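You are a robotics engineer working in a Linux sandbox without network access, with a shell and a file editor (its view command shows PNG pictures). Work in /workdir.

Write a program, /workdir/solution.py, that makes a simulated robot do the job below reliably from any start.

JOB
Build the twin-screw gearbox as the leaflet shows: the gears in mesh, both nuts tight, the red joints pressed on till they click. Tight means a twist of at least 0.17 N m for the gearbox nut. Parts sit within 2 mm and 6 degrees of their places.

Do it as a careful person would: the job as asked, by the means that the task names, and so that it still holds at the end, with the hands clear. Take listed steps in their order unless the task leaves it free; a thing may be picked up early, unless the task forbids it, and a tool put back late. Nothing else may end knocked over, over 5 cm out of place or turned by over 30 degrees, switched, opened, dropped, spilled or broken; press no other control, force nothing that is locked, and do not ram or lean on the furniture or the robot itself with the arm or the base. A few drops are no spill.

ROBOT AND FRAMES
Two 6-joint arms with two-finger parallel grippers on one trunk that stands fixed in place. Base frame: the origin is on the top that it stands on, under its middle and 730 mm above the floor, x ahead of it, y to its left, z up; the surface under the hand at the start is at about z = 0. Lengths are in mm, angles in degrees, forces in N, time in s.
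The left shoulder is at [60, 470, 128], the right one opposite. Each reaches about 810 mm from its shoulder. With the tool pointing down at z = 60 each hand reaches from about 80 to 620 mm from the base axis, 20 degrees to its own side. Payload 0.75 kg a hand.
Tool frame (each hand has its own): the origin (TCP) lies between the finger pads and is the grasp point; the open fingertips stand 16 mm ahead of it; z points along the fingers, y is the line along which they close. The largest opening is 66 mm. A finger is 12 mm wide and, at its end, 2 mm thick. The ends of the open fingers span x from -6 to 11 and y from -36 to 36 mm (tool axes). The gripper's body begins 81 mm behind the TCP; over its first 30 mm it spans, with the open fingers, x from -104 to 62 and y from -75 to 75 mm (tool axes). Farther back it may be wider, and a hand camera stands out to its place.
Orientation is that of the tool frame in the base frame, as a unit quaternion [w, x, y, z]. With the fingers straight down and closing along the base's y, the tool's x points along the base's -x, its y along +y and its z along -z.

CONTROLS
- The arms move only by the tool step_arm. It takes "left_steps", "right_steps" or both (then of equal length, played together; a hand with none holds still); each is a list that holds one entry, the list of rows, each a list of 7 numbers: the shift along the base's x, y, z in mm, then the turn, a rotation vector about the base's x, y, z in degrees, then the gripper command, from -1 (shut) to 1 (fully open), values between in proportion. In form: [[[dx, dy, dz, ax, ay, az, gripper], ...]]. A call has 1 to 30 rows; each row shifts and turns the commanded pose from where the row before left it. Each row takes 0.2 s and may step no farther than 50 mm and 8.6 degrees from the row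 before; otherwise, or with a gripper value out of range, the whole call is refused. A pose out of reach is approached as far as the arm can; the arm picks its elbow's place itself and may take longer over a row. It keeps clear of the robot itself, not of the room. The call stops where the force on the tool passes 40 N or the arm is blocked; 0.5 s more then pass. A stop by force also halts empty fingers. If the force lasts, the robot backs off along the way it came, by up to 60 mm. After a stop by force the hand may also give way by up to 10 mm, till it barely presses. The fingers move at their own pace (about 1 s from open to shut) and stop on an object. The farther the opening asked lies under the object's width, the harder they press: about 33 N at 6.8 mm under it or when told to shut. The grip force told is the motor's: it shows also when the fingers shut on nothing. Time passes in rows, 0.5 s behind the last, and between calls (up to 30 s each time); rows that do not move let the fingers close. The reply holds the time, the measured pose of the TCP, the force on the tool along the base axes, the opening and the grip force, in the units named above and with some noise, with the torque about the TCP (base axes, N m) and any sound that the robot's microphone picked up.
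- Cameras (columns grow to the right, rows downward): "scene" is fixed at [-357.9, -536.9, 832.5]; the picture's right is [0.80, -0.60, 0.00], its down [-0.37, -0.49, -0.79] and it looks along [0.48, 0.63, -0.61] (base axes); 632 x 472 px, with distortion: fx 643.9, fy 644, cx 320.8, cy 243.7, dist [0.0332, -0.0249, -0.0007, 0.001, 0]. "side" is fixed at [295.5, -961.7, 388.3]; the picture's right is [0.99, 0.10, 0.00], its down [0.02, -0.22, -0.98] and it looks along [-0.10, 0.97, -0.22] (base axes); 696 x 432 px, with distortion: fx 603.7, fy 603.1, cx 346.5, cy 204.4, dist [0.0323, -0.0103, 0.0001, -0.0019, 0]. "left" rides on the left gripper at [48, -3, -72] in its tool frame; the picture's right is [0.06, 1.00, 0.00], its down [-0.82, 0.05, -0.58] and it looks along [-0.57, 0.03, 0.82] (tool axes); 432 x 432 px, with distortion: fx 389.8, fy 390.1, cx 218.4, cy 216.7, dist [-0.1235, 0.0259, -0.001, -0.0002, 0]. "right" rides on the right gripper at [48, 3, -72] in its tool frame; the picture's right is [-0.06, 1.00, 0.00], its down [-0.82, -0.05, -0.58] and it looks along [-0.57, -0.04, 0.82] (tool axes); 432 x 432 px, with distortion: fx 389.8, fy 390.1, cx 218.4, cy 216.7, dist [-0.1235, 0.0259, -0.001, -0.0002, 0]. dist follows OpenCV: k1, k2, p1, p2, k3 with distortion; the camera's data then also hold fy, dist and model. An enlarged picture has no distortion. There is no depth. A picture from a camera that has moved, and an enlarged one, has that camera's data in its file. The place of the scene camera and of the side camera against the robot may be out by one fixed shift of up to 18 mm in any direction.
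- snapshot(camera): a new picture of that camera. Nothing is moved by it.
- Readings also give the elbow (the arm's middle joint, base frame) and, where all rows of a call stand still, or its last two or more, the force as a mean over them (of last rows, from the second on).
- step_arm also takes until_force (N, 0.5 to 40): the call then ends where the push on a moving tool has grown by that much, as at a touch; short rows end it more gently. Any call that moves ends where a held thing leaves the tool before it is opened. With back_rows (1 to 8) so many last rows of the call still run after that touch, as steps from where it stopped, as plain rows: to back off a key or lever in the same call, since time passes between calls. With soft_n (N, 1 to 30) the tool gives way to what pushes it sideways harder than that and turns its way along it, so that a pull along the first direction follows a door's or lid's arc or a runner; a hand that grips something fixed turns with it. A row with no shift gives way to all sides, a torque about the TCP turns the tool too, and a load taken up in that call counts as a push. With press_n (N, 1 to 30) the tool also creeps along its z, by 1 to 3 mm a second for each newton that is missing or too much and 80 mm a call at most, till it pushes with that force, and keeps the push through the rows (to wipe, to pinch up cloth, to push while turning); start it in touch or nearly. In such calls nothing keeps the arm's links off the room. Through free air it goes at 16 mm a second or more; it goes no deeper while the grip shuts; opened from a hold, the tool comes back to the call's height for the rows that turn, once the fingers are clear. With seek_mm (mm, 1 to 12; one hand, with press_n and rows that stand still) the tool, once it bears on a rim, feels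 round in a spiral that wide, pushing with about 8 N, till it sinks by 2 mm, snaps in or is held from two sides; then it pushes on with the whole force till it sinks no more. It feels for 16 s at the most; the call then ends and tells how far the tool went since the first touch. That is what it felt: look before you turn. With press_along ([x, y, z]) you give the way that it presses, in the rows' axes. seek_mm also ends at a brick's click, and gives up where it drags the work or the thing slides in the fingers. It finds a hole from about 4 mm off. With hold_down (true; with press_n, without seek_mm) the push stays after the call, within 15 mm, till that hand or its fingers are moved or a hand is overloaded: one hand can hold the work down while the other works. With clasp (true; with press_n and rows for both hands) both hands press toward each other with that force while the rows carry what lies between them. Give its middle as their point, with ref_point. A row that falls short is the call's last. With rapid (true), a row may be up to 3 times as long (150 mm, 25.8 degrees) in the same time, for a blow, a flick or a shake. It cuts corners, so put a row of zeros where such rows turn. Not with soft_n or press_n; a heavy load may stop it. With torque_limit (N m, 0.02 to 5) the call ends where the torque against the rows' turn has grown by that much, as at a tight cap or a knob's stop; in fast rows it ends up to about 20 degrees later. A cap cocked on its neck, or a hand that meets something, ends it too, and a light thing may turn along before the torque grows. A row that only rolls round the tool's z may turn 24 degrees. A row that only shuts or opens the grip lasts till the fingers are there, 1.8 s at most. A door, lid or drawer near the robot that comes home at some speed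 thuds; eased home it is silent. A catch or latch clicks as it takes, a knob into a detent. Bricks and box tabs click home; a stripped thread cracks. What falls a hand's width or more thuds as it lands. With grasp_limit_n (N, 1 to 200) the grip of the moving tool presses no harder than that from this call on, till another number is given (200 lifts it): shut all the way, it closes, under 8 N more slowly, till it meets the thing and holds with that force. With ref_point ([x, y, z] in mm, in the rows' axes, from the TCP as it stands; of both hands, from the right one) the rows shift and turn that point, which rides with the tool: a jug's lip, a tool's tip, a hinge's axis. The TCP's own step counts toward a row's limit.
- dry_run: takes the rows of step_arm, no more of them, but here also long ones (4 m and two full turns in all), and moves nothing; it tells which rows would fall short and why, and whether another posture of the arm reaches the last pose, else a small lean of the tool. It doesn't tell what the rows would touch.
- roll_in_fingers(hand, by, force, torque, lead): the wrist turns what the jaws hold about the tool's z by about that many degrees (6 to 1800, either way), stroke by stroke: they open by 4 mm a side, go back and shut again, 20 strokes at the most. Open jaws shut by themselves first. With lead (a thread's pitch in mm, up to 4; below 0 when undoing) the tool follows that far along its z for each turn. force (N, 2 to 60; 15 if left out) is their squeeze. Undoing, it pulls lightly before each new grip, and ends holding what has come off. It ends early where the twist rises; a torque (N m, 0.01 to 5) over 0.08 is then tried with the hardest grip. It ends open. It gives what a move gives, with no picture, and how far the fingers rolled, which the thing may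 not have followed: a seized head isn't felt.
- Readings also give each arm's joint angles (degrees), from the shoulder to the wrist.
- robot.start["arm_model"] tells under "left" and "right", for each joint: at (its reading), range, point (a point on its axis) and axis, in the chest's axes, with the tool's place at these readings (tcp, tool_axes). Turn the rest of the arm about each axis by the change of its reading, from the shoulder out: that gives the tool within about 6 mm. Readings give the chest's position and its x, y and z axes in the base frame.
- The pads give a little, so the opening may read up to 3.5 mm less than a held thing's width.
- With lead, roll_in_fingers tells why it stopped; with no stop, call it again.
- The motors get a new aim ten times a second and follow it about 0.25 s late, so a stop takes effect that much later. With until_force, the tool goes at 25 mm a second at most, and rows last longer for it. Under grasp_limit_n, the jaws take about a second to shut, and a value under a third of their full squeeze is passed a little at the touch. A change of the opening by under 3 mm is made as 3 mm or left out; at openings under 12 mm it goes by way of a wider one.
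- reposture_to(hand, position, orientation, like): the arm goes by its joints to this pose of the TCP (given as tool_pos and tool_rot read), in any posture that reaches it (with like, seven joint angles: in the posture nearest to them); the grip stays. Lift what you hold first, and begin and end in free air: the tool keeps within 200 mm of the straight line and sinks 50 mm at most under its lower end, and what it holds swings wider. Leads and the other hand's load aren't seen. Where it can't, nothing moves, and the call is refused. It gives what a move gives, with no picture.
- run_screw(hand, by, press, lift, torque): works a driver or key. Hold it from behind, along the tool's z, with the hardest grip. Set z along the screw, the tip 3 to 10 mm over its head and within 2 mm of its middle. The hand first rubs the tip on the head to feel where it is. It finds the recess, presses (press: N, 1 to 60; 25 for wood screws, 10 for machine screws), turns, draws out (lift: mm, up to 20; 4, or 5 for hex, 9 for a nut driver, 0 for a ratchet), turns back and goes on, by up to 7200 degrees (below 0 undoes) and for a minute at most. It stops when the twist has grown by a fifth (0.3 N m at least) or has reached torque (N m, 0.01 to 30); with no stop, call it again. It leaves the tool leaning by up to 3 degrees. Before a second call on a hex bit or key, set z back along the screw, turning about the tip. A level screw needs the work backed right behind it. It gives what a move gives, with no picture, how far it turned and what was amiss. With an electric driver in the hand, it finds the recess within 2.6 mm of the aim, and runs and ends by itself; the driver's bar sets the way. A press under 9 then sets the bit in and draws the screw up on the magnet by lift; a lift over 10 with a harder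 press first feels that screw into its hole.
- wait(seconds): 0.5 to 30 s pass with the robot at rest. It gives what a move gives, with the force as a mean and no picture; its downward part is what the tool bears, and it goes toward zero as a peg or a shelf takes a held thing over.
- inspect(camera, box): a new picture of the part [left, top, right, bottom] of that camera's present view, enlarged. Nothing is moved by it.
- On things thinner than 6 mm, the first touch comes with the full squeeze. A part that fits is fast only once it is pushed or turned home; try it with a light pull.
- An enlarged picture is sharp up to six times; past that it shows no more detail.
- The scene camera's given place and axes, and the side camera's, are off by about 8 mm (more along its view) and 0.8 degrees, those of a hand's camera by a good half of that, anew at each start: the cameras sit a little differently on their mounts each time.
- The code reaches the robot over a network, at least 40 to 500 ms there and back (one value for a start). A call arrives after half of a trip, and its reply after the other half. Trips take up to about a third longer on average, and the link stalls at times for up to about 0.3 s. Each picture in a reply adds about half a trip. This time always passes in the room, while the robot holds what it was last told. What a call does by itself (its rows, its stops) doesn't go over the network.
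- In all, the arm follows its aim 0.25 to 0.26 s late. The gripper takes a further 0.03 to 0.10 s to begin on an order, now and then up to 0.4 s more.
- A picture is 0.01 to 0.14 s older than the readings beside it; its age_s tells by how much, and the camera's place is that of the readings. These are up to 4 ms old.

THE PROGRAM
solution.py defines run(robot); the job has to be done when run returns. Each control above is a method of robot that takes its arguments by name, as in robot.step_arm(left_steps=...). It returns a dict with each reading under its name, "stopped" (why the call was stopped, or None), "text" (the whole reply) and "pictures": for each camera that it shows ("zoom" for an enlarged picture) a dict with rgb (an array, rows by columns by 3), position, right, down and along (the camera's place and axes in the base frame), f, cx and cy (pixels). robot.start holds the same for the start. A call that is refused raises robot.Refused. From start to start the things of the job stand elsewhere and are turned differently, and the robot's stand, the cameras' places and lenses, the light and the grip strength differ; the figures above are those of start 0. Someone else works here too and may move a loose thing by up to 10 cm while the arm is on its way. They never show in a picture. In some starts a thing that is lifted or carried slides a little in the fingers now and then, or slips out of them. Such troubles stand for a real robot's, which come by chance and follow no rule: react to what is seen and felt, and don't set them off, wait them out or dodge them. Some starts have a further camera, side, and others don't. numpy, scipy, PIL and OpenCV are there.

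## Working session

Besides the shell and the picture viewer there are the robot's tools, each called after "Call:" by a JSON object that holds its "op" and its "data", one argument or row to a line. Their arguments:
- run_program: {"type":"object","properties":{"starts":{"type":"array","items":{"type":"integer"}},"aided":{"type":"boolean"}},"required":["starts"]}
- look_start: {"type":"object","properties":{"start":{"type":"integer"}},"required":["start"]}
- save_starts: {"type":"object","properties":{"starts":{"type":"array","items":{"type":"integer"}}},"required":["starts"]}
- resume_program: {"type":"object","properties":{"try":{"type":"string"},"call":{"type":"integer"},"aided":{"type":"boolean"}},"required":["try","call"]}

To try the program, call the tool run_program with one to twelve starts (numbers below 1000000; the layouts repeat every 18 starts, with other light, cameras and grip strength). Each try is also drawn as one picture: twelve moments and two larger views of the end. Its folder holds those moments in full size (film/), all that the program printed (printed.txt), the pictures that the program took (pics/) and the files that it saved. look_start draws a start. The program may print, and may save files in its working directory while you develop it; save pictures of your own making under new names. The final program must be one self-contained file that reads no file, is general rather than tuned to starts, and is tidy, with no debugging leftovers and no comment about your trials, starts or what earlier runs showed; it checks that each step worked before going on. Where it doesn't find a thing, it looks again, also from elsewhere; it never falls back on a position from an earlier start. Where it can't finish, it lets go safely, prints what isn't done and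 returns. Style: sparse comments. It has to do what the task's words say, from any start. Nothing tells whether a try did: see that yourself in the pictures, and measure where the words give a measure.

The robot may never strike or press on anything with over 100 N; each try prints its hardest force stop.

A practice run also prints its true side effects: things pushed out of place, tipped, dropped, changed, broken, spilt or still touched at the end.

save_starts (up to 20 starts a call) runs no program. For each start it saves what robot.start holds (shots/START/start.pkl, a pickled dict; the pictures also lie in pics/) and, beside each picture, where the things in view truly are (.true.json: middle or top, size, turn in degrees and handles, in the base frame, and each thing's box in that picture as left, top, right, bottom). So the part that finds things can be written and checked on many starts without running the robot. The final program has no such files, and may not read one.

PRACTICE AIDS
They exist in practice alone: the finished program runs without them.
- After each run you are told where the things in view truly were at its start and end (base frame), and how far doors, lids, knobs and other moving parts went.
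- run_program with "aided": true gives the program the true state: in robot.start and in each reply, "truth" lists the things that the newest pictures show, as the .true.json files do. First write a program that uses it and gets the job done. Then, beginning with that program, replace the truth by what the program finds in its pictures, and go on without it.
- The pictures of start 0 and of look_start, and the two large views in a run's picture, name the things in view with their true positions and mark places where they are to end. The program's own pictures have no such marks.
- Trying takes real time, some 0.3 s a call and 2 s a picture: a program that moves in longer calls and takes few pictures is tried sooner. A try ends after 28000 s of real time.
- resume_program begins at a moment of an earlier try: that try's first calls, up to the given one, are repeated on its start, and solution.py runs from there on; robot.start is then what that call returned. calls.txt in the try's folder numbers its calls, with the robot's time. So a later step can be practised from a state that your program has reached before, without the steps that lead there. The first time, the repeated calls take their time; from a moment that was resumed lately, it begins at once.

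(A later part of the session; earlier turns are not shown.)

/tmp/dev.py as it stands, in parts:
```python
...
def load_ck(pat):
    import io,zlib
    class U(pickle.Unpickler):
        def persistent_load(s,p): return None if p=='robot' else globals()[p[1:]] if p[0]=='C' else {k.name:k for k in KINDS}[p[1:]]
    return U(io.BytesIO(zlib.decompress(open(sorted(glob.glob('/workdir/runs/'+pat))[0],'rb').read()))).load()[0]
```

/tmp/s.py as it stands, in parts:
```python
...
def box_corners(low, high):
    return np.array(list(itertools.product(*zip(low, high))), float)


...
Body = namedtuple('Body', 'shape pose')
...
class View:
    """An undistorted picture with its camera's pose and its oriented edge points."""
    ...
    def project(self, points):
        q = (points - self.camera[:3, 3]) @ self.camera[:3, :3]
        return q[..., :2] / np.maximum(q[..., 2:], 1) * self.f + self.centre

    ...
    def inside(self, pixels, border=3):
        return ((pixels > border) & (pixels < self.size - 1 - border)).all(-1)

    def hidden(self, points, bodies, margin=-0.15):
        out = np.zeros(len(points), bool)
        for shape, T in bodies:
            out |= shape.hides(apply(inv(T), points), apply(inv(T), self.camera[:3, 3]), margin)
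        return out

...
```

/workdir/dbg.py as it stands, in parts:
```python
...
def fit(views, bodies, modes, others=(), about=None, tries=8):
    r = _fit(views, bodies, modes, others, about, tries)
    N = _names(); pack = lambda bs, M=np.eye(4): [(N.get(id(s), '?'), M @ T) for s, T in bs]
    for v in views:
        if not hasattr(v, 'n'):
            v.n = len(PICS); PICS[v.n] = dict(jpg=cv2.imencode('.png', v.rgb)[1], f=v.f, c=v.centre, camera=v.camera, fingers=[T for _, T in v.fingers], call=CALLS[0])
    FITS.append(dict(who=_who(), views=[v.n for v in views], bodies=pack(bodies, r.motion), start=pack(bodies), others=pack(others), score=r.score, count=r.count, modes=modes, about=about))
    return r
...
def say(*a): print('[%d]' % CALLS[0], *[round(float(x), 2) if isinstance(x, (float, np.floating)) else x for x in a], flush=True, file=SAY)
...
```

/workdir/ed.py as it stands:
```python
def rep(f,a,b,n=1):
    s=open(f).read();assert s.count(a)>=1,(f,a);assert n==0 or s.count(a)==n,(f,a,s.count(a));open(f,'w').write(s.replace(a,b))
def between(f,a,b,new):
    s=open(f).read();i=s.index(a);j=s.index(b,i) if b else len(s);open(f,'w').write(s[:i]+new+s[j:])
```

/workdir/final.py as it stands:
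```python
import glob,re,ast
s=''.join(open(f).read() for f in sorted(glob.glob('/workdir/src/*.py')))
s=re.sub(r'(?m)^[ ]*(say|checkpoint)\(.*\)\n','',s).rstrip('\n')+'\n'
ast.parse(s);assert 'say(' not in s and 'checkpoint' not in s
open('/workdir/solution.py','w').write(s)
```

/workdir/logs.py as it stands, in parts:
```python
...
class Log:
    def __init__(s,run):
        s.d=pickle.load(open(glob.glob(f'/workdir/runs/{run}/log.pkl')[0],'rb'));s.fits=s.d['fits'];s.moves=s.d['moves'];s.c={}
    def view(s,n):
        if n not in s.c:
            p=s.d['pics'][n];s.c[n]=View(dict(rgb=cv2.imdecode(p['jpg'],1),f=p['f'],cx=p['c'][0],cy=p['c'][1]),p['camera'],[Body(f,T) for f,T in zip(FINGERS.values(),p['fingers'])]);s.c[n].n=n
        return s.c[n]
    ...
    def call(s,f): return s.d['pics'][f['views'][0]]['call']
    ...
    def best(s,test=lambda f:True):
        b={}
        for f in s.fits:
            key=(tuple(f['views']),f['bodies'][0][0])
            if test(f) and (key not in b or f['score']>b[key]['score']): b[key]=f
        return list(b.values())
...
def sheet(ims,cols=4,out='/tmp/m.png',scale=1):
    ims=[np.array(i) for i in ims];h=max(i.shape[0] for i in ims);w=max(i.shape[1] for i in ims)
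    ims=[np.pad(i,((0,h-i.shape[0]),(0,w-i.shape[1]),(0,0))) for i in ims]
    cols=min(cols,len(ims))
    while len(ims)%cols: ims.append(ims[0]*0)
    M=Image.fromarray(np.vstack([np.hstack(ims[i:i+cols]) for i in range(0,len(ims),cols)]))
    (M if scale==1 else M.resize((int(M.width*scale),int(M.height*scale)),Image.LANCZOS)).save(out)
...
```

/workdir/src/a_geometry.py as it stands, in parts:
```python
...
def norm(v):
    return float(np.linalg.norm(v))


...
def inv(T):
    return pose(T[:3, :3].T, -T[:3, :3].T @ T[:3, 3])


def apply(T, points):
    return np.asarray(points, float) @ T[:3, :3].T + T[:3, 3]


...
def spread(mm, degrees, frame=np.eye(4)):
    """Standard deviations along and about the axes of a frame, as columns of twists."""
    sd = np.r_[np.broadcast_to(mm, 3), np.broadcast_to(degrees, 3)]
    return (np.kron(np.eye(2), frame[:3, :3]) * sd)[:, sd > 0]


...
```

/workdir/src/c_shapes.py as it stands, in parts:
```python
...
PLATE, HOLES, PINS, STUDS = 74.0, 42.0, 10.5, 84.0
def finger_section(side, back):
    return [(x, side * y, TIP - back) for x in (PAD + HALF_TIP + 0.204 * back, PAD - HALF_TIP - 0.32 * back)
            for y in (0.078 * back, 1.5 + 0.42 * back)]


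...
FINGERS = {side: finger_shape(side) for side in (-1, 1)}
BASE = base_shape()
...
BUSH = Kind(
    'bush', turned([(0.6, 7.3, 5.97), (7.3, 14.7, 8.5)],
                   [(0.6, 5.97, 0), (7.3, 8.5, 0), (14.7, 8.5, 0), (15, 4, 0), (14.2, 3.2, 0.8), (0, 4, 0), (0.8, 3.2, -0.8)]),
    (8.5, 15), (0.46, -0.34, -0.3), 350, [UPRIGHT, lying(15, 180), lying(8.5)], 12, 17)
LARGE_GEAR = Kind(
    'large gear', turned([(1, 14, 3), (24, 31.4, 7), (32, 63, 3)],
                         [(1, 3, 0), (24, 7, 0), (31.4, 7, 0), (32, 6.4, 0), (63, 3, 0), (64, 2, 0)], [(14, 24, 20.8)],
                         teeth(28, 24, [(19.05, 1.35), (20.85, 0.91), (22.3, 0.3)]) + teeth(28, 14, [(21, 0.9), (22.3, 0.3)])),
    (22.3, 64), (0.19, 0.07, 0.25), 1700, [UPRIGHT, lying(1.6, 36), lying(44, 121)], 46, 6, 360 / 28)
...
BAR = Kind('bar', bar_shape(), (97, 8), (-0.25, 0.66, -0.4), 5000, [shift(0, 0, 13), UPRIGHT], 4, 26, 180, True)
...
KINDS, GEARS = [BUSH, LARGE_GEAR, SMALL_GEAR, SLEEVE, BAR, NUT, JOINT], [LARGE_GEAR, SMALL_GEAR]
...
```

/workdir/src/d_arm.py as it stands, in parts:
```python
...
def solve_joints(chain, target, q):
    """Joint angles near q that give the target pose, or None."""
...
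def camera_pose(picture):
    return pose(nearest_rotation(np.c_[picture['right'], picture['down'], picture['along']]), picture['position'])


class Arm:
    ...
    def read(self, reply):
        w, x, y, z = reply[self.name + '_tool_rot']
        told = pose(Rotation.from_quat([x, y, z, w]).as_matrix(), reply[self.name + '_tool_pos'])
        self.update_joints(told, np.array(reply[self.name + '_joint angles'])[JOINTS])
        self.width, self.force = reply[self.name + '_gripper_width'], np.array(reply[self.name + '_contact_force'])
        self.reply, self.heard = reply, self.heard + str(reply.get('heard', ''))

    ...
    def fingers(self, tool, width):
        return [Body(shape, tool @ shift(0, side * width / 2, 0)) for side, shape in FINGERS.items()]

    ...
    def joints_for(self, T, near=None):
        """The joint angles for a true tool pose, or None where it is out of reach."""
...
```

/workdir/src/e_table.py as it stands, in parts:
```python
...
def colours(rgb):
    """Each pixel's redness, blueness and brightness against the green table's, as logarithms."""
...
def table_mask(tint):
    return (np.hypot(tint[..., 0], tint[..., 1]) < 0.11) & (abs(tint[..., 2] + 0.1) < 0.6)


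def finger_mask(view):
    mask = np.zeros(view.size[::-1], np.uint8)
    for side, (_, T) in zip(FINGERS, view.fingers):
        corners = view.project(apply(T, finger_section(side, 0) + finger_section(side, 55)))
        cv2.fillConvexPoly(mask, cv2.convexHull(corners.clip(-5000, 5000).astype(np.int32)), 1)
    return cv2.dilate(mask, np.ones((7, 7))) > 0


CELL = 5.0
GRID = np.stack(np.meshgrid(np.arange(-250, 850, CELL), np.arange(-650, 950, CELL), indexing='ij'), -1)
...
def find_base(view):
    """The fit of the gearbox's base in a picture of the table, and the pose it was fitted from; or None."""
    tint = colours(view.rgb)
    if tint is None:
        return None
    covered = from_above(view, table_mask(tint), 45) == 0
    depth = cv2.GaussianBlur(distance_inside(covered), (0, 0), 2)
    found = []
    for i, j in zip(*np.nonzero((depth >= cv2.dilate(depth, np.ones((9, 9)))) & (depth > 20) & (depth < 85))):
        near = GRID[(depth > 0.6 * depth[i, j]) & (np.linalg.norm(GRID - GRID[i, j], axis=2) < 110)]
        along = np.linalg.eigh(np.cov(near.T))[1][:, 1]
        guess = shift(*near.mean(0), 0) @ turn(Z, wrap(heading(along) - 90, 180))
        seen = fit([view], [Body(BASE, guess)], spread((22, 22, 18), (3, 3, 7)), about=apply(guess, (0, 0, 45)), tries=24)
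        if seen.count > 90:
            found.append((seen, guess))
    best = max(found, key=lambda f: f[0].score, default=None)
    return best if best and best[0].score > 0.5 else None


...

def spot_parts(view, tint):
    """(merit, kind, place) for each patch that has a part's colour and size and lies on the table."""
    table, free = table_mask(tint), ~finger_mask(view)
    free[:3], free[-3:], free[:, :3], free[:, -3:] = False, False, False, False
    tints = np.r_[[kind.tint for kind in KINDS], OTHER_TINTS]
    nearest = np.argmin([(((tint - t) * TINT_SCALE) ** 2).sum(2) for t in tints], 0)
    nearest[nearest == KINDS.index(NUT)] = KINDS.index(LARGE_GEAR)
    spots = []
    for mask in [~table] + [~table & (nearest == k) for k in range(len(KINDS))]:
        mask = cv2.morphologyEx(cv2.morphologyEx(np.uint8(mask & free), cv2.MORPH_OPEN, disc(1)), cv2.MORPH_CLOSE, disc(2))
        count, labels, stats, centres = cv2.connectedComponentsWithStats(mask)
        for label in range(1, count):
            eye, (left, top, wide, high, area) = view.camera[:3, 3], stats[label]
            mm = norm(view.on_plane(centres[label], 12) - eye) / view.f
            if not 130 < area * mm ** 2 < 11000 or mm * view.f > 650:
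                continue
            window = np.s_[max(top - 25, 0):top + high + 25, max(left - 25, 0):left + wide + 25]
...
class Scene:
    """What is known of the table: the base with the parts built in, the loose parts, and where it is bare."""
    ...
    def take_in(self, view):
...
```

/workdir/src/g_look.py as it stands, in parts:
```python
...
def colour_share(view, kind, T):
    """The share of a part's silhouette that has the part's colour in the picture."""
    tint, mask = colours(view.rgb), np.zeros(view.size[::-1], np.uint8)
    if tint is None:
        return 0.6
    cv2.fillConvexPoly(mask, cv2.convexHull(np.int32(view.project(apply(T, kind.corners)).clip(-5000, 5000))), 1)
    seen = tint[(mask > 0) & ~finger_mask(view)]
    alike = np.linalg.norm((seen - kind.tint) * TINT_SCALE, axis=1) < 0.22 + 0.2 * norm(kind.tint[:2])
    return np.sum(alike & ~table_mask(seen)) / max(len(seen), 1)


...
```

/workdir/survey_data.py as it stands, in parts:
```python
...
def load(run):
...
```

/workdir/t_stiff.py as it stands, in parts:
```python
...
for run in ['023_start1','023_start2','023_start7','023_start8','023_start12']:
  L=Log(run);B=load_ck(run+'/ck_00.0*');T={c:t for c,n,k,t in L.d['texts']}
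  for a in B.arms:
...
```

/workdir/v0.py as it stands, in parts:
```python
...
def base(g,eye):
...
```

```bash
cd /workdir && cat > /tmp/t_sp.py <<'E'
import sys; sys.path.insert(0,'/workdir')
from logs import *
run,ckrun,target=sys.argv[1],sys.argv[2],np.array(eval(sys.argv[3]),float)
B=load_ck(ckrun+'/ck_00.0*');ims=[]
for j in sorted(glob.glob(f'/workdir/runs/{run}/pics/*zoom.json'),key=lambda f:int(f.split('/')[-1].split('_')[0])):
    n=int(j.split('/')[-1].split('_')[0]);p=json.load(open(j))
    if p['f']>420 or n>int(sys.argv[4]): continue
    p['rgb']=np.array(Image.open(j[:-4]+'png').convert('RGB'))
    arm=None
    C=camera_pose(p);best=None
    for a in B.arms:
        T=C@inv(a.given_mount);q0=a.joints_for(T)
        if q0 is None: continue
        q=solve_joints(a.linkage.chain,T,q0)
        if q is None: continue
        v=a.view(p,q,65);s=fit([View(p,a.mount)],a.fingers(np.eye(4),65.5),spread(.3,0),about=np.zeros(3),tries=0).score
        if not best or s>best[0]: best=s,v,a
    if not best: continue
    v=best[1];px=v.project(target)
    if not v.inside(px,10) or v.hidden(target[None],[Body(BASE,B.scene.base),*v.fingers])[0]: continue
    tint=colours(v.rgb)
    if tint is None: continue
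    sp=[s for s in spot_parts(v,tint) if norm(s[2][:2]-target[:2])<40]
    u=px.astype(int);crop=np.pad(v.rgb,((60,60),(60,60),(0,0)))[u[1]:u[1]+120,u[0]:u[0]+120]
    im=cv2.resize(crop,None,fx=2,fy=2);cv2.putText(im,'%d %s'%(n,' '.join('%s %.2f'%(s[1].name[:5],s[0]) for s in sp)),(2,12),0,.42,(255,255,0));ims.append(im)
    pickle.dump((p,v.camera,[T for _,T in v.fingers]),open(f'/tmp/v_{n}.pkl','wb'))
print(len(ims));sheet(ims[:30],6)
E
python3 /tmp/t_sp.py 031_start51 032_start51 '(393,88,19)' 200
```

```text
19
```

View /tmp/m.png

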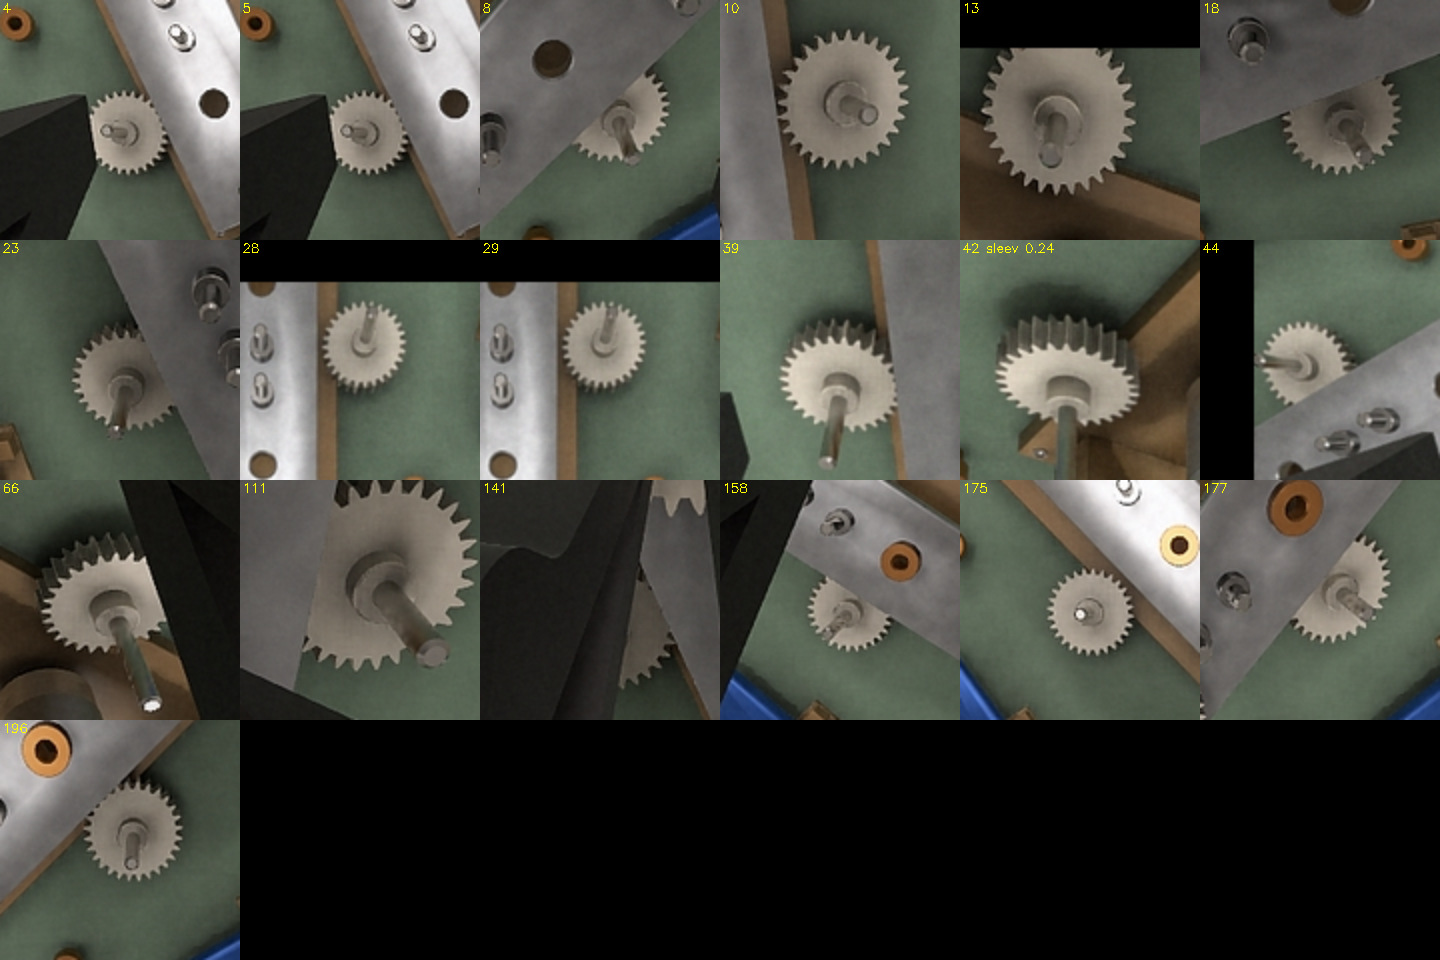

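```bash
cd /workdir && grep -n "def finger_mask" -A8 src/e_table.py | head -12 && python3 - <<'E'
from ed import *
e='src/e_table.py'
between(e,"def finger_mask(view):","CELL = 5.0",'''def silhouette(view, corners):
    mask = np.zeros(view.size[::-1], np.uint8)
    cv2.fillConvexPoly(mask, cv2.convexHull(np.int32(view.project(corners).clip(-5000, 5000))), 1)
    return mask > 0


def finger_mask(view):
    mask = np.zeros(view.size[::-1], np.uint8)
    for side, (_, T) in zip(FINGERS, view.fingers):
        mask |= silhouette(view, apply(T, finger_section(side, 0) + finger_section(side, 55)))
    return cv2.dilate(mask, np.ones((7, 7))) > 0


''')
rep(e,'''def spot_parts(view, tint):
    """(merit, kind, place) for each patch that has a part's colour and size and lies on the table."""
    table, free = table_mask(tint), ~finger_mask(view)
''','''def spot_parts(view, tint, base):
    """(merit, kind, place) for each patch that has a part's colour and size and lies on the table."""
    table, free = table_mask(tint), ~finger_mask(view)
    outline = np.r_[box_corners((-43, -111, 0), (43, 111, 10)), box_corners((-29, -101, 0), (29, 101, PLATE + 2))]
    beside_base = ~silhouette(view, apply(base, outline))
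''')
rep(e,"for mask in [~table] + [","for mask in [~table, ~table & beside_base] + [")
rep(e,"spot_parts(view, tint):\n            if","spot_parts(view, tint, self.base):\n            if")
g='src/g_look.py'
between(g,"    tint, mask = colours(view.rgb), np.zeros","    alike = ",'''    tint = colours(view.rgb)
    if tint is None:
        return 0.6
    seen = tint[silhouette(view, apply(T, kind.corners)) & ~finger_mask(view)]
''')
E
python3 /tmp/t_sp.py 031_start51 032_start51 '(393,88,19)' 200
cat > /tmp/t_sv.py <<'E'
import sys,re; sys.path.insert(0,'/workdir')
from logs import *
import dev
old={};exec(''.join(open(f).read() for f in sorted(glob.glob('/workdir/old/src_031/*.py'))),old)
KN={k.name:k for k in KINDS};tot={}
for d in sorted(sum((glob.glob('/workdir/runs/'+p) for p in sys.argv[1:]),[])):
    run=d.split('/')[-1];L=Log(run);ck=sorted(glob.glob(d+'/ck_00.0*'))[0];last=int(ck.split('_')[-1][:-4]);B=load_ck(run+'/ck_00.0*')
    fs=[f for f in L.fits if L.call(f)<=last and 'sight_base' in f['who']]
    scenes=[old['Scene'](),Scene()]
    for s in scenes: s.base=B.scene.base
    for f in fs:
        v=L.view(f['views'][0]);M=B.scene.base@inv(f['bodies'][0][1] if f['score']>.55 and f['count']>80 else f['start'][0][1])
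        v.camera=M@v.camera;v.fingers=[Body(s,M@T) for s,T in v.fingers]
        for s in scenes: s.take_in(v)
    out=[]
    for tag,s in zip('on',scenes):
        real,false=[],[]
        for k in KINDS:
            m=sorted([p.merit for p in s.parts if p.kind.name==k.name],reverse=True);n={BUSH:4,BAR:1}.get(k,2)
            real+=[(x,k.name) for x in (m+[0]*4)[:n]];false+=[(x,k.name) for x in m[n:]]
        out.append(tag+' low '+' '.join('%s%.2f'%(b[:3],a) for a,b in real if a<.5 and b!='bar')+' false%d '%len(false)+' '.join('%s%.2f'%(b[:3],a) for a,b in false if a>.5))
    print(run,' || '.join(out),flush=True)
E
time python3 /tmp/t_sv.py '028_*' '029_*' '030_*' '032_*'
```

```text
17:def finger_mask(view):
18-    mask = np.zeros(view.size[::-1], np.uint8)
19-    for side, (_, T) in zip(FINGERS, view.fingers):
20-        corners = view.project(apply(T, finger_section(side, 0) + finger_section(side, 55)))
21-        cv2.fillConvexPoly(mask, cv2.convexHull(corners.clip(-5000, 5000).astype(np.int32)), 1)
22-    return cv2.dilate(mask, np.ones((7, 7))) > 0
23-
24-
25-CELL = 5.0
028_start18 o low  false7  || n low  false7 
028_start19 o low  false2  || n low  false2 
028_start20 o low lar0.00 false6 sma0.53 || n low  false8 sma0.53 nut0.53 nut0.51
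028_start21 o low  false7  || n low  false7 
028_start22 o low  false10  || n low  false10 
028_start23 o low  false8  || n low  false8 
028_start24 o low  false9  || n low  false9 
028_start25 o low  false7  || n low  false7 
028_start27 o low lar0.20 false6  || n low lar0.20 false7 
028_start30 o low  false4  || n low  false5 
028_start33 o low lar0.00 false3  || n low  false4 nut0.66 nut0.52
028_start35 o low  false10 sma0.83 || n low  false10 sma0.83
029_start22 o low  false8  || n low  false8 
029_start26 o low  false6  || n low  false6 
029_start28 o low lar0.46 false7 nut0.57 || n low lar0.48 false8 nut0.57
029_start29 o low lar0.00 joi0.34 false8  || n low  false8 
029_start31 o low  false7 sma0.56 || n low  false7 sma0.56
029_start32 o low  false7  || n low  false8 nut0.53
029_start34 o low  false5  || n low  false6 
029_start36 o low  false6  || n low  false6 
029_start37 o low  false10 sma0.72 || n low  false10 sma0.72
029_start38 o low lar0.42 false9 sma0.56 || n low  false10 sma0.56 nut0.53
029_start39 o low  false8 sma0.58 || n low  false8 sma0.58
029_start40 o low  false5  || n low  false5 
030_start26 o low  false6  || n low  false6 
030_start40 o low  false6  || n low  false6 
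030_start41 o low  false6  || n low  false6 
030_start42 o low  false9 sma0.76 sma0.70 || n low  false9 sma0.76 sma0.70
030_start43 o low  false10  || n low  false10 
030_start44 o low  false5  || n low  false5 
030_start45 o low lar0.00 false6  || n low lar0.00 false6 
030_start46 o low  false11 sma0.83 sma0.72 || n low  false12 sma0.83 sma0.72
030_start47 o low joi0.34 false8 sma0.82 || n low  false8 sma0.82
030_start48 o low  false6  || n low  false7 
030_start49 o low  false3  || n low  false3 
030_start50 o low  false7  || n low  false7 
032_start51 o low lar0.47 false6  || n low  false7 nut0.63 nut0.53
032_start53 o low  false8 sma0.79 sma0.78 sma0.71 || n low  false8 sma0.79 sma0.78 sma0.71
032_start62 o low  false7  || n low  false7 Traceback (most recent call last):
  File "/tmp/t_sp.py", line 23, in <module>
    sp=[s for s in spot_parts(v,tint) if norm(s[2][:2]-target[:2])<40]
                   ~~~~~~~~~~^^^^^^^^
TypeError: spot_parts() missing 1 required positional argument: 'base'

real	2m6.705s
user	2m5.424s
sys	0m4.409s
```

View /tmp/m.png

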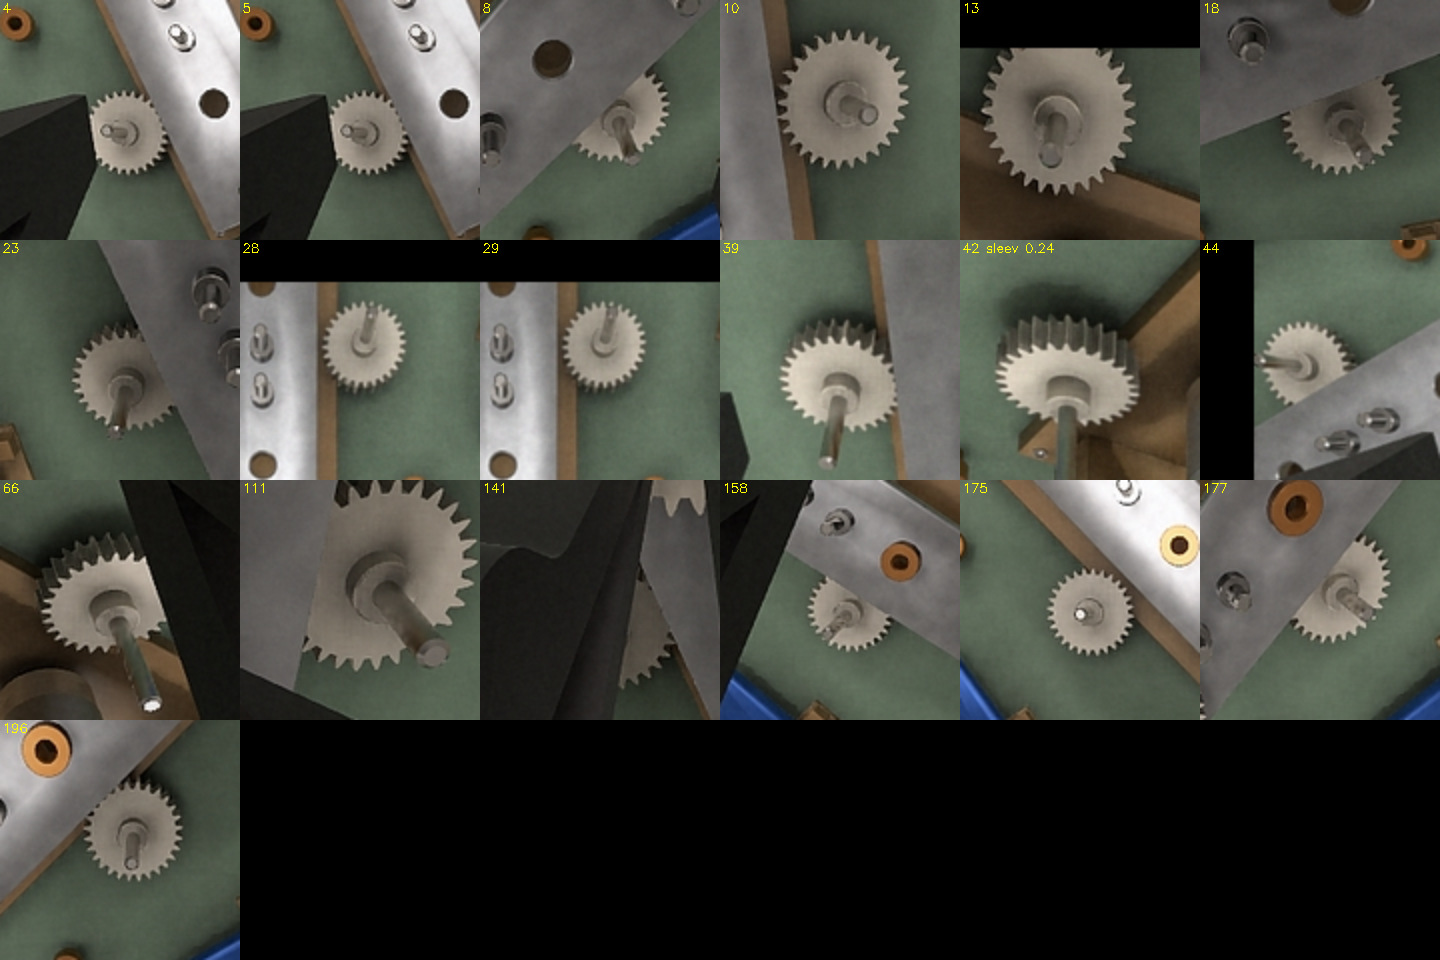

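```bash
cd /workdir && cat > /tmp/t_sp2.py <<'E'
import sys; sys.path.insert(0,'/workdir')
from logs import *
import re
ims=[]
for run in sys.argv[1:]:
    d='/workdir/runs/'+run;L=Log(run);ck=sorted(glob.glob(d+'/ck_00.0*'))[0];last=int(ck.split('_')[-1][:-4]);B=load_ck(run+'/ck_00.0*')
    G=[np.array([*map(float,m.split())][:2]+[19]) for m in re.findall(r'\] large gear \[([^\]]*)\]',open(d+'/say.txt').read())]
    mer=lambda g:max([p.merit for p in B.scene.parts if p.kind is LARGE_GEAR and norm((p.place-g)[:2])<35],default=0)
    target=min(G,key=mer);print(run,target,B.scene.base[:2,3]);n0=len(ims)
    for f in [f for f in L.fits if L.call(f)<=last and 'sight_base' in f['who']]:
        v=L.view(f['views'][0]);M=B.scene.base@inv(f['bodies'][0][1] if f['score']>.55 and f['count']>80 else f['start'][0][1])
        v.camera=M@v.camera;v.fingers=[Body(s,M@T) for s,T in v.fingers];px=v.project(target)
        if not v.inside(px,10) or v.hidden(target[None],[Body(BASE,B.scene.base),*v.fingers])[0] or len(ims)-n0>7: continue
        tint=colours(v.rgb);sp=[s for s in spot_parts(v,tint,B.scene.base) if norm(s[2][:2]-target[:2])<40]
        u=px.astype(int);crop=np.pad(v.rgb,((60,60),(60,60),(0,0)))[u[1]:u[1]+120,u[0]:u[0]+120]
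        im=cv2.resize(crop,None,fx=1.5,fy=1.5);cv2.putText(im,'%d %s'%(L.call(f),' '.join('%s %.2f'%(s[1].name[:3],s[0]) for s in sp)),(2,12),0,.42,(255,255,0))
        cv2.putText(im,str(np.median(tint[max(u[1]-8,0):u[1]+8,max(u[0]-8,0):u[0]+8].reshape(-1,3),0)),(2,174),0,.42,(255,255,0));ims.append(im)
    while len(ims)%8: ims.append(ims[0]*0)
sheet(ims,8)
E
python3 /tmp/t_sp2.py 028_start20 028_start27 030_start45 029_start28 032_start51
```

```text
028_start20 [296.35 185.94  19.  ] [246.22 109.82]
028_start27 [234.7  156.44  19.  ] [335.6   56.05]
030_start45 [233.55 156.5   19.  ] [334.78  55.9 ]
029_start28 [318.73 189.88  19.  ] [338.31  58.89]
032_start51 [393.09  95.1   19.  ] [339.71  63.67]
```

View /tmp/m.png

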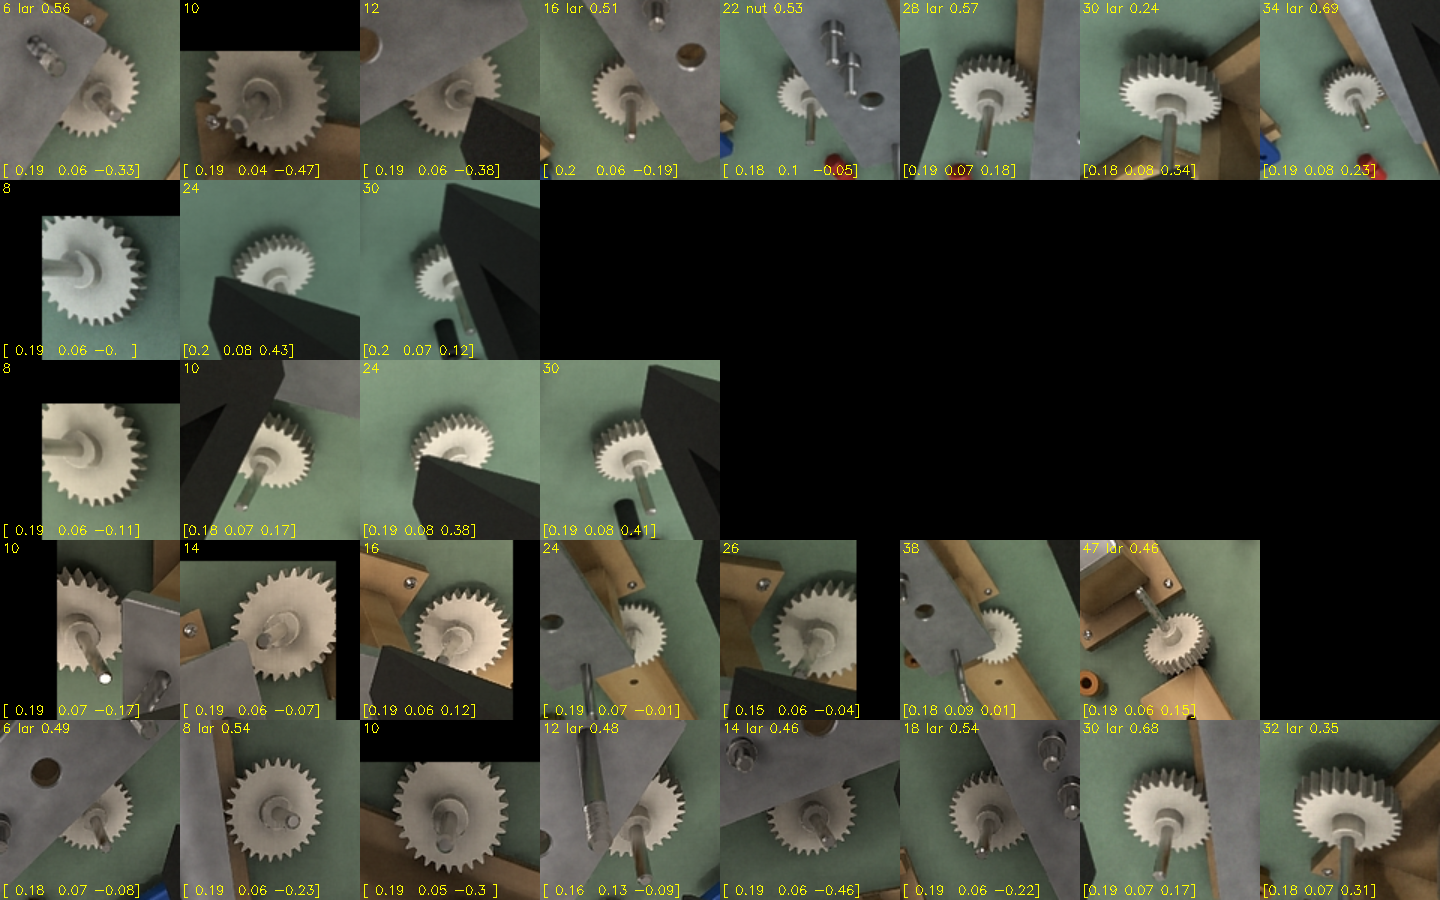

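```bash
cd /workdir && python3 final.py && python3 -c "import solution; print('ok')" && wc solution.py && diff solution.py old/final_031.py | head -100; ls
```

```text
ok
 2026 12397 98672 solution.py
778,783d777
< def silhouette(view, corners):
<     mask = np.zeros(view.size[::-1], np.uint8)
<     cv2.fillConvexPoly(mask, cv2.convexHull(np.int32(view.project(corners).clip(-5000, 5000))), 1)
<     return mask > 0
< 
< 
787c781,782
<         mask |= silhouette(view, apply(T, finger_section(side, 0) + finger_section(side, 55)))
---
>         corners = view.project(apply(T, finger_section(side, 0) + finger_section(side, 55)))
>         cv2.fillConvexPoly(mask, cv2.convexHull(corners.clip(-5000, 5000).astype(np.int32)), 1)
833c828
< def spot_parts(view, tint, base):
---
> def spot_parts(view, tint):
836,837d830
<     outline = np.r_[box_corners((-43, -111, 0), (43, 111, 10)), box_corners((-29, -101, 0), (29, 101, PLATE + 2))]
<     beside_base = ~silhouette(view, apply(base, outline))
843c836
<     for mask in [~table, ~table & beside_base] + [~table & (nearest == k) for k in range(len(KINDS))]:
---
>     for mask in [~table] + [~table & (nearest == k) for k in range(len(KINDS))]:
926c919
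<         for merit, kind, place in spot_parts(view, tint, self.base):
---
>         for merit, kind, place in spot_parts(view, tint):
1176c1169
<     tint = colours(view.rgb)
---
>     tint, mask = colours(view.rgb), np.zeros(view.size[::-1], np.uint8)
1179c1172,1173
<     seen = tint[silhouette(view, apply(T, kind.corners)) & ~finger_mask(view)]
---
>     cv2.fillConvexPoly(mask, cv2.convexHull(np.int32(view.project(apply(T, kind.corners)).clip(-5000, 5000))), 1)
>     seen = tint[(mask > 0) & ~finger_mask(view)]
basecases.pkl
bases.pkl
body.pkl
ck.sh
dbg.py
dev.py
ed.py
exp1.py
exp2.py
exp3.py
exp4.py
exp5.py
exp6.py
exp7.py
exp8.py
exp9.py
explib.py
final.py
fing.pkl
fric.pkl
lint.py
logs.py
mk.sh
mont.py
old
pics
runs
shots
show_truth.py
solution.py
src
start0
survey_data.py
t_aim.py
t_aim2.py
t_bar.py
t_base.py
t_bias.py
t_blob.py
t_body.py
t_body2.py
t_body3.py
t_cal.py
t_col.py
t_dist.py
t_exam.py
t_f0.py
t_fake.py
t_fing.py
t_fric.py
t_j.py
t_map.py
t_moves.py
t_plan.py
t_play.py
t_play2.py
t_sag.py
t_shape.py
t_spot.py
t_stiff.py
t_text.py
t_x.py
v0.py
vs.pkl
vs2.pkl
```

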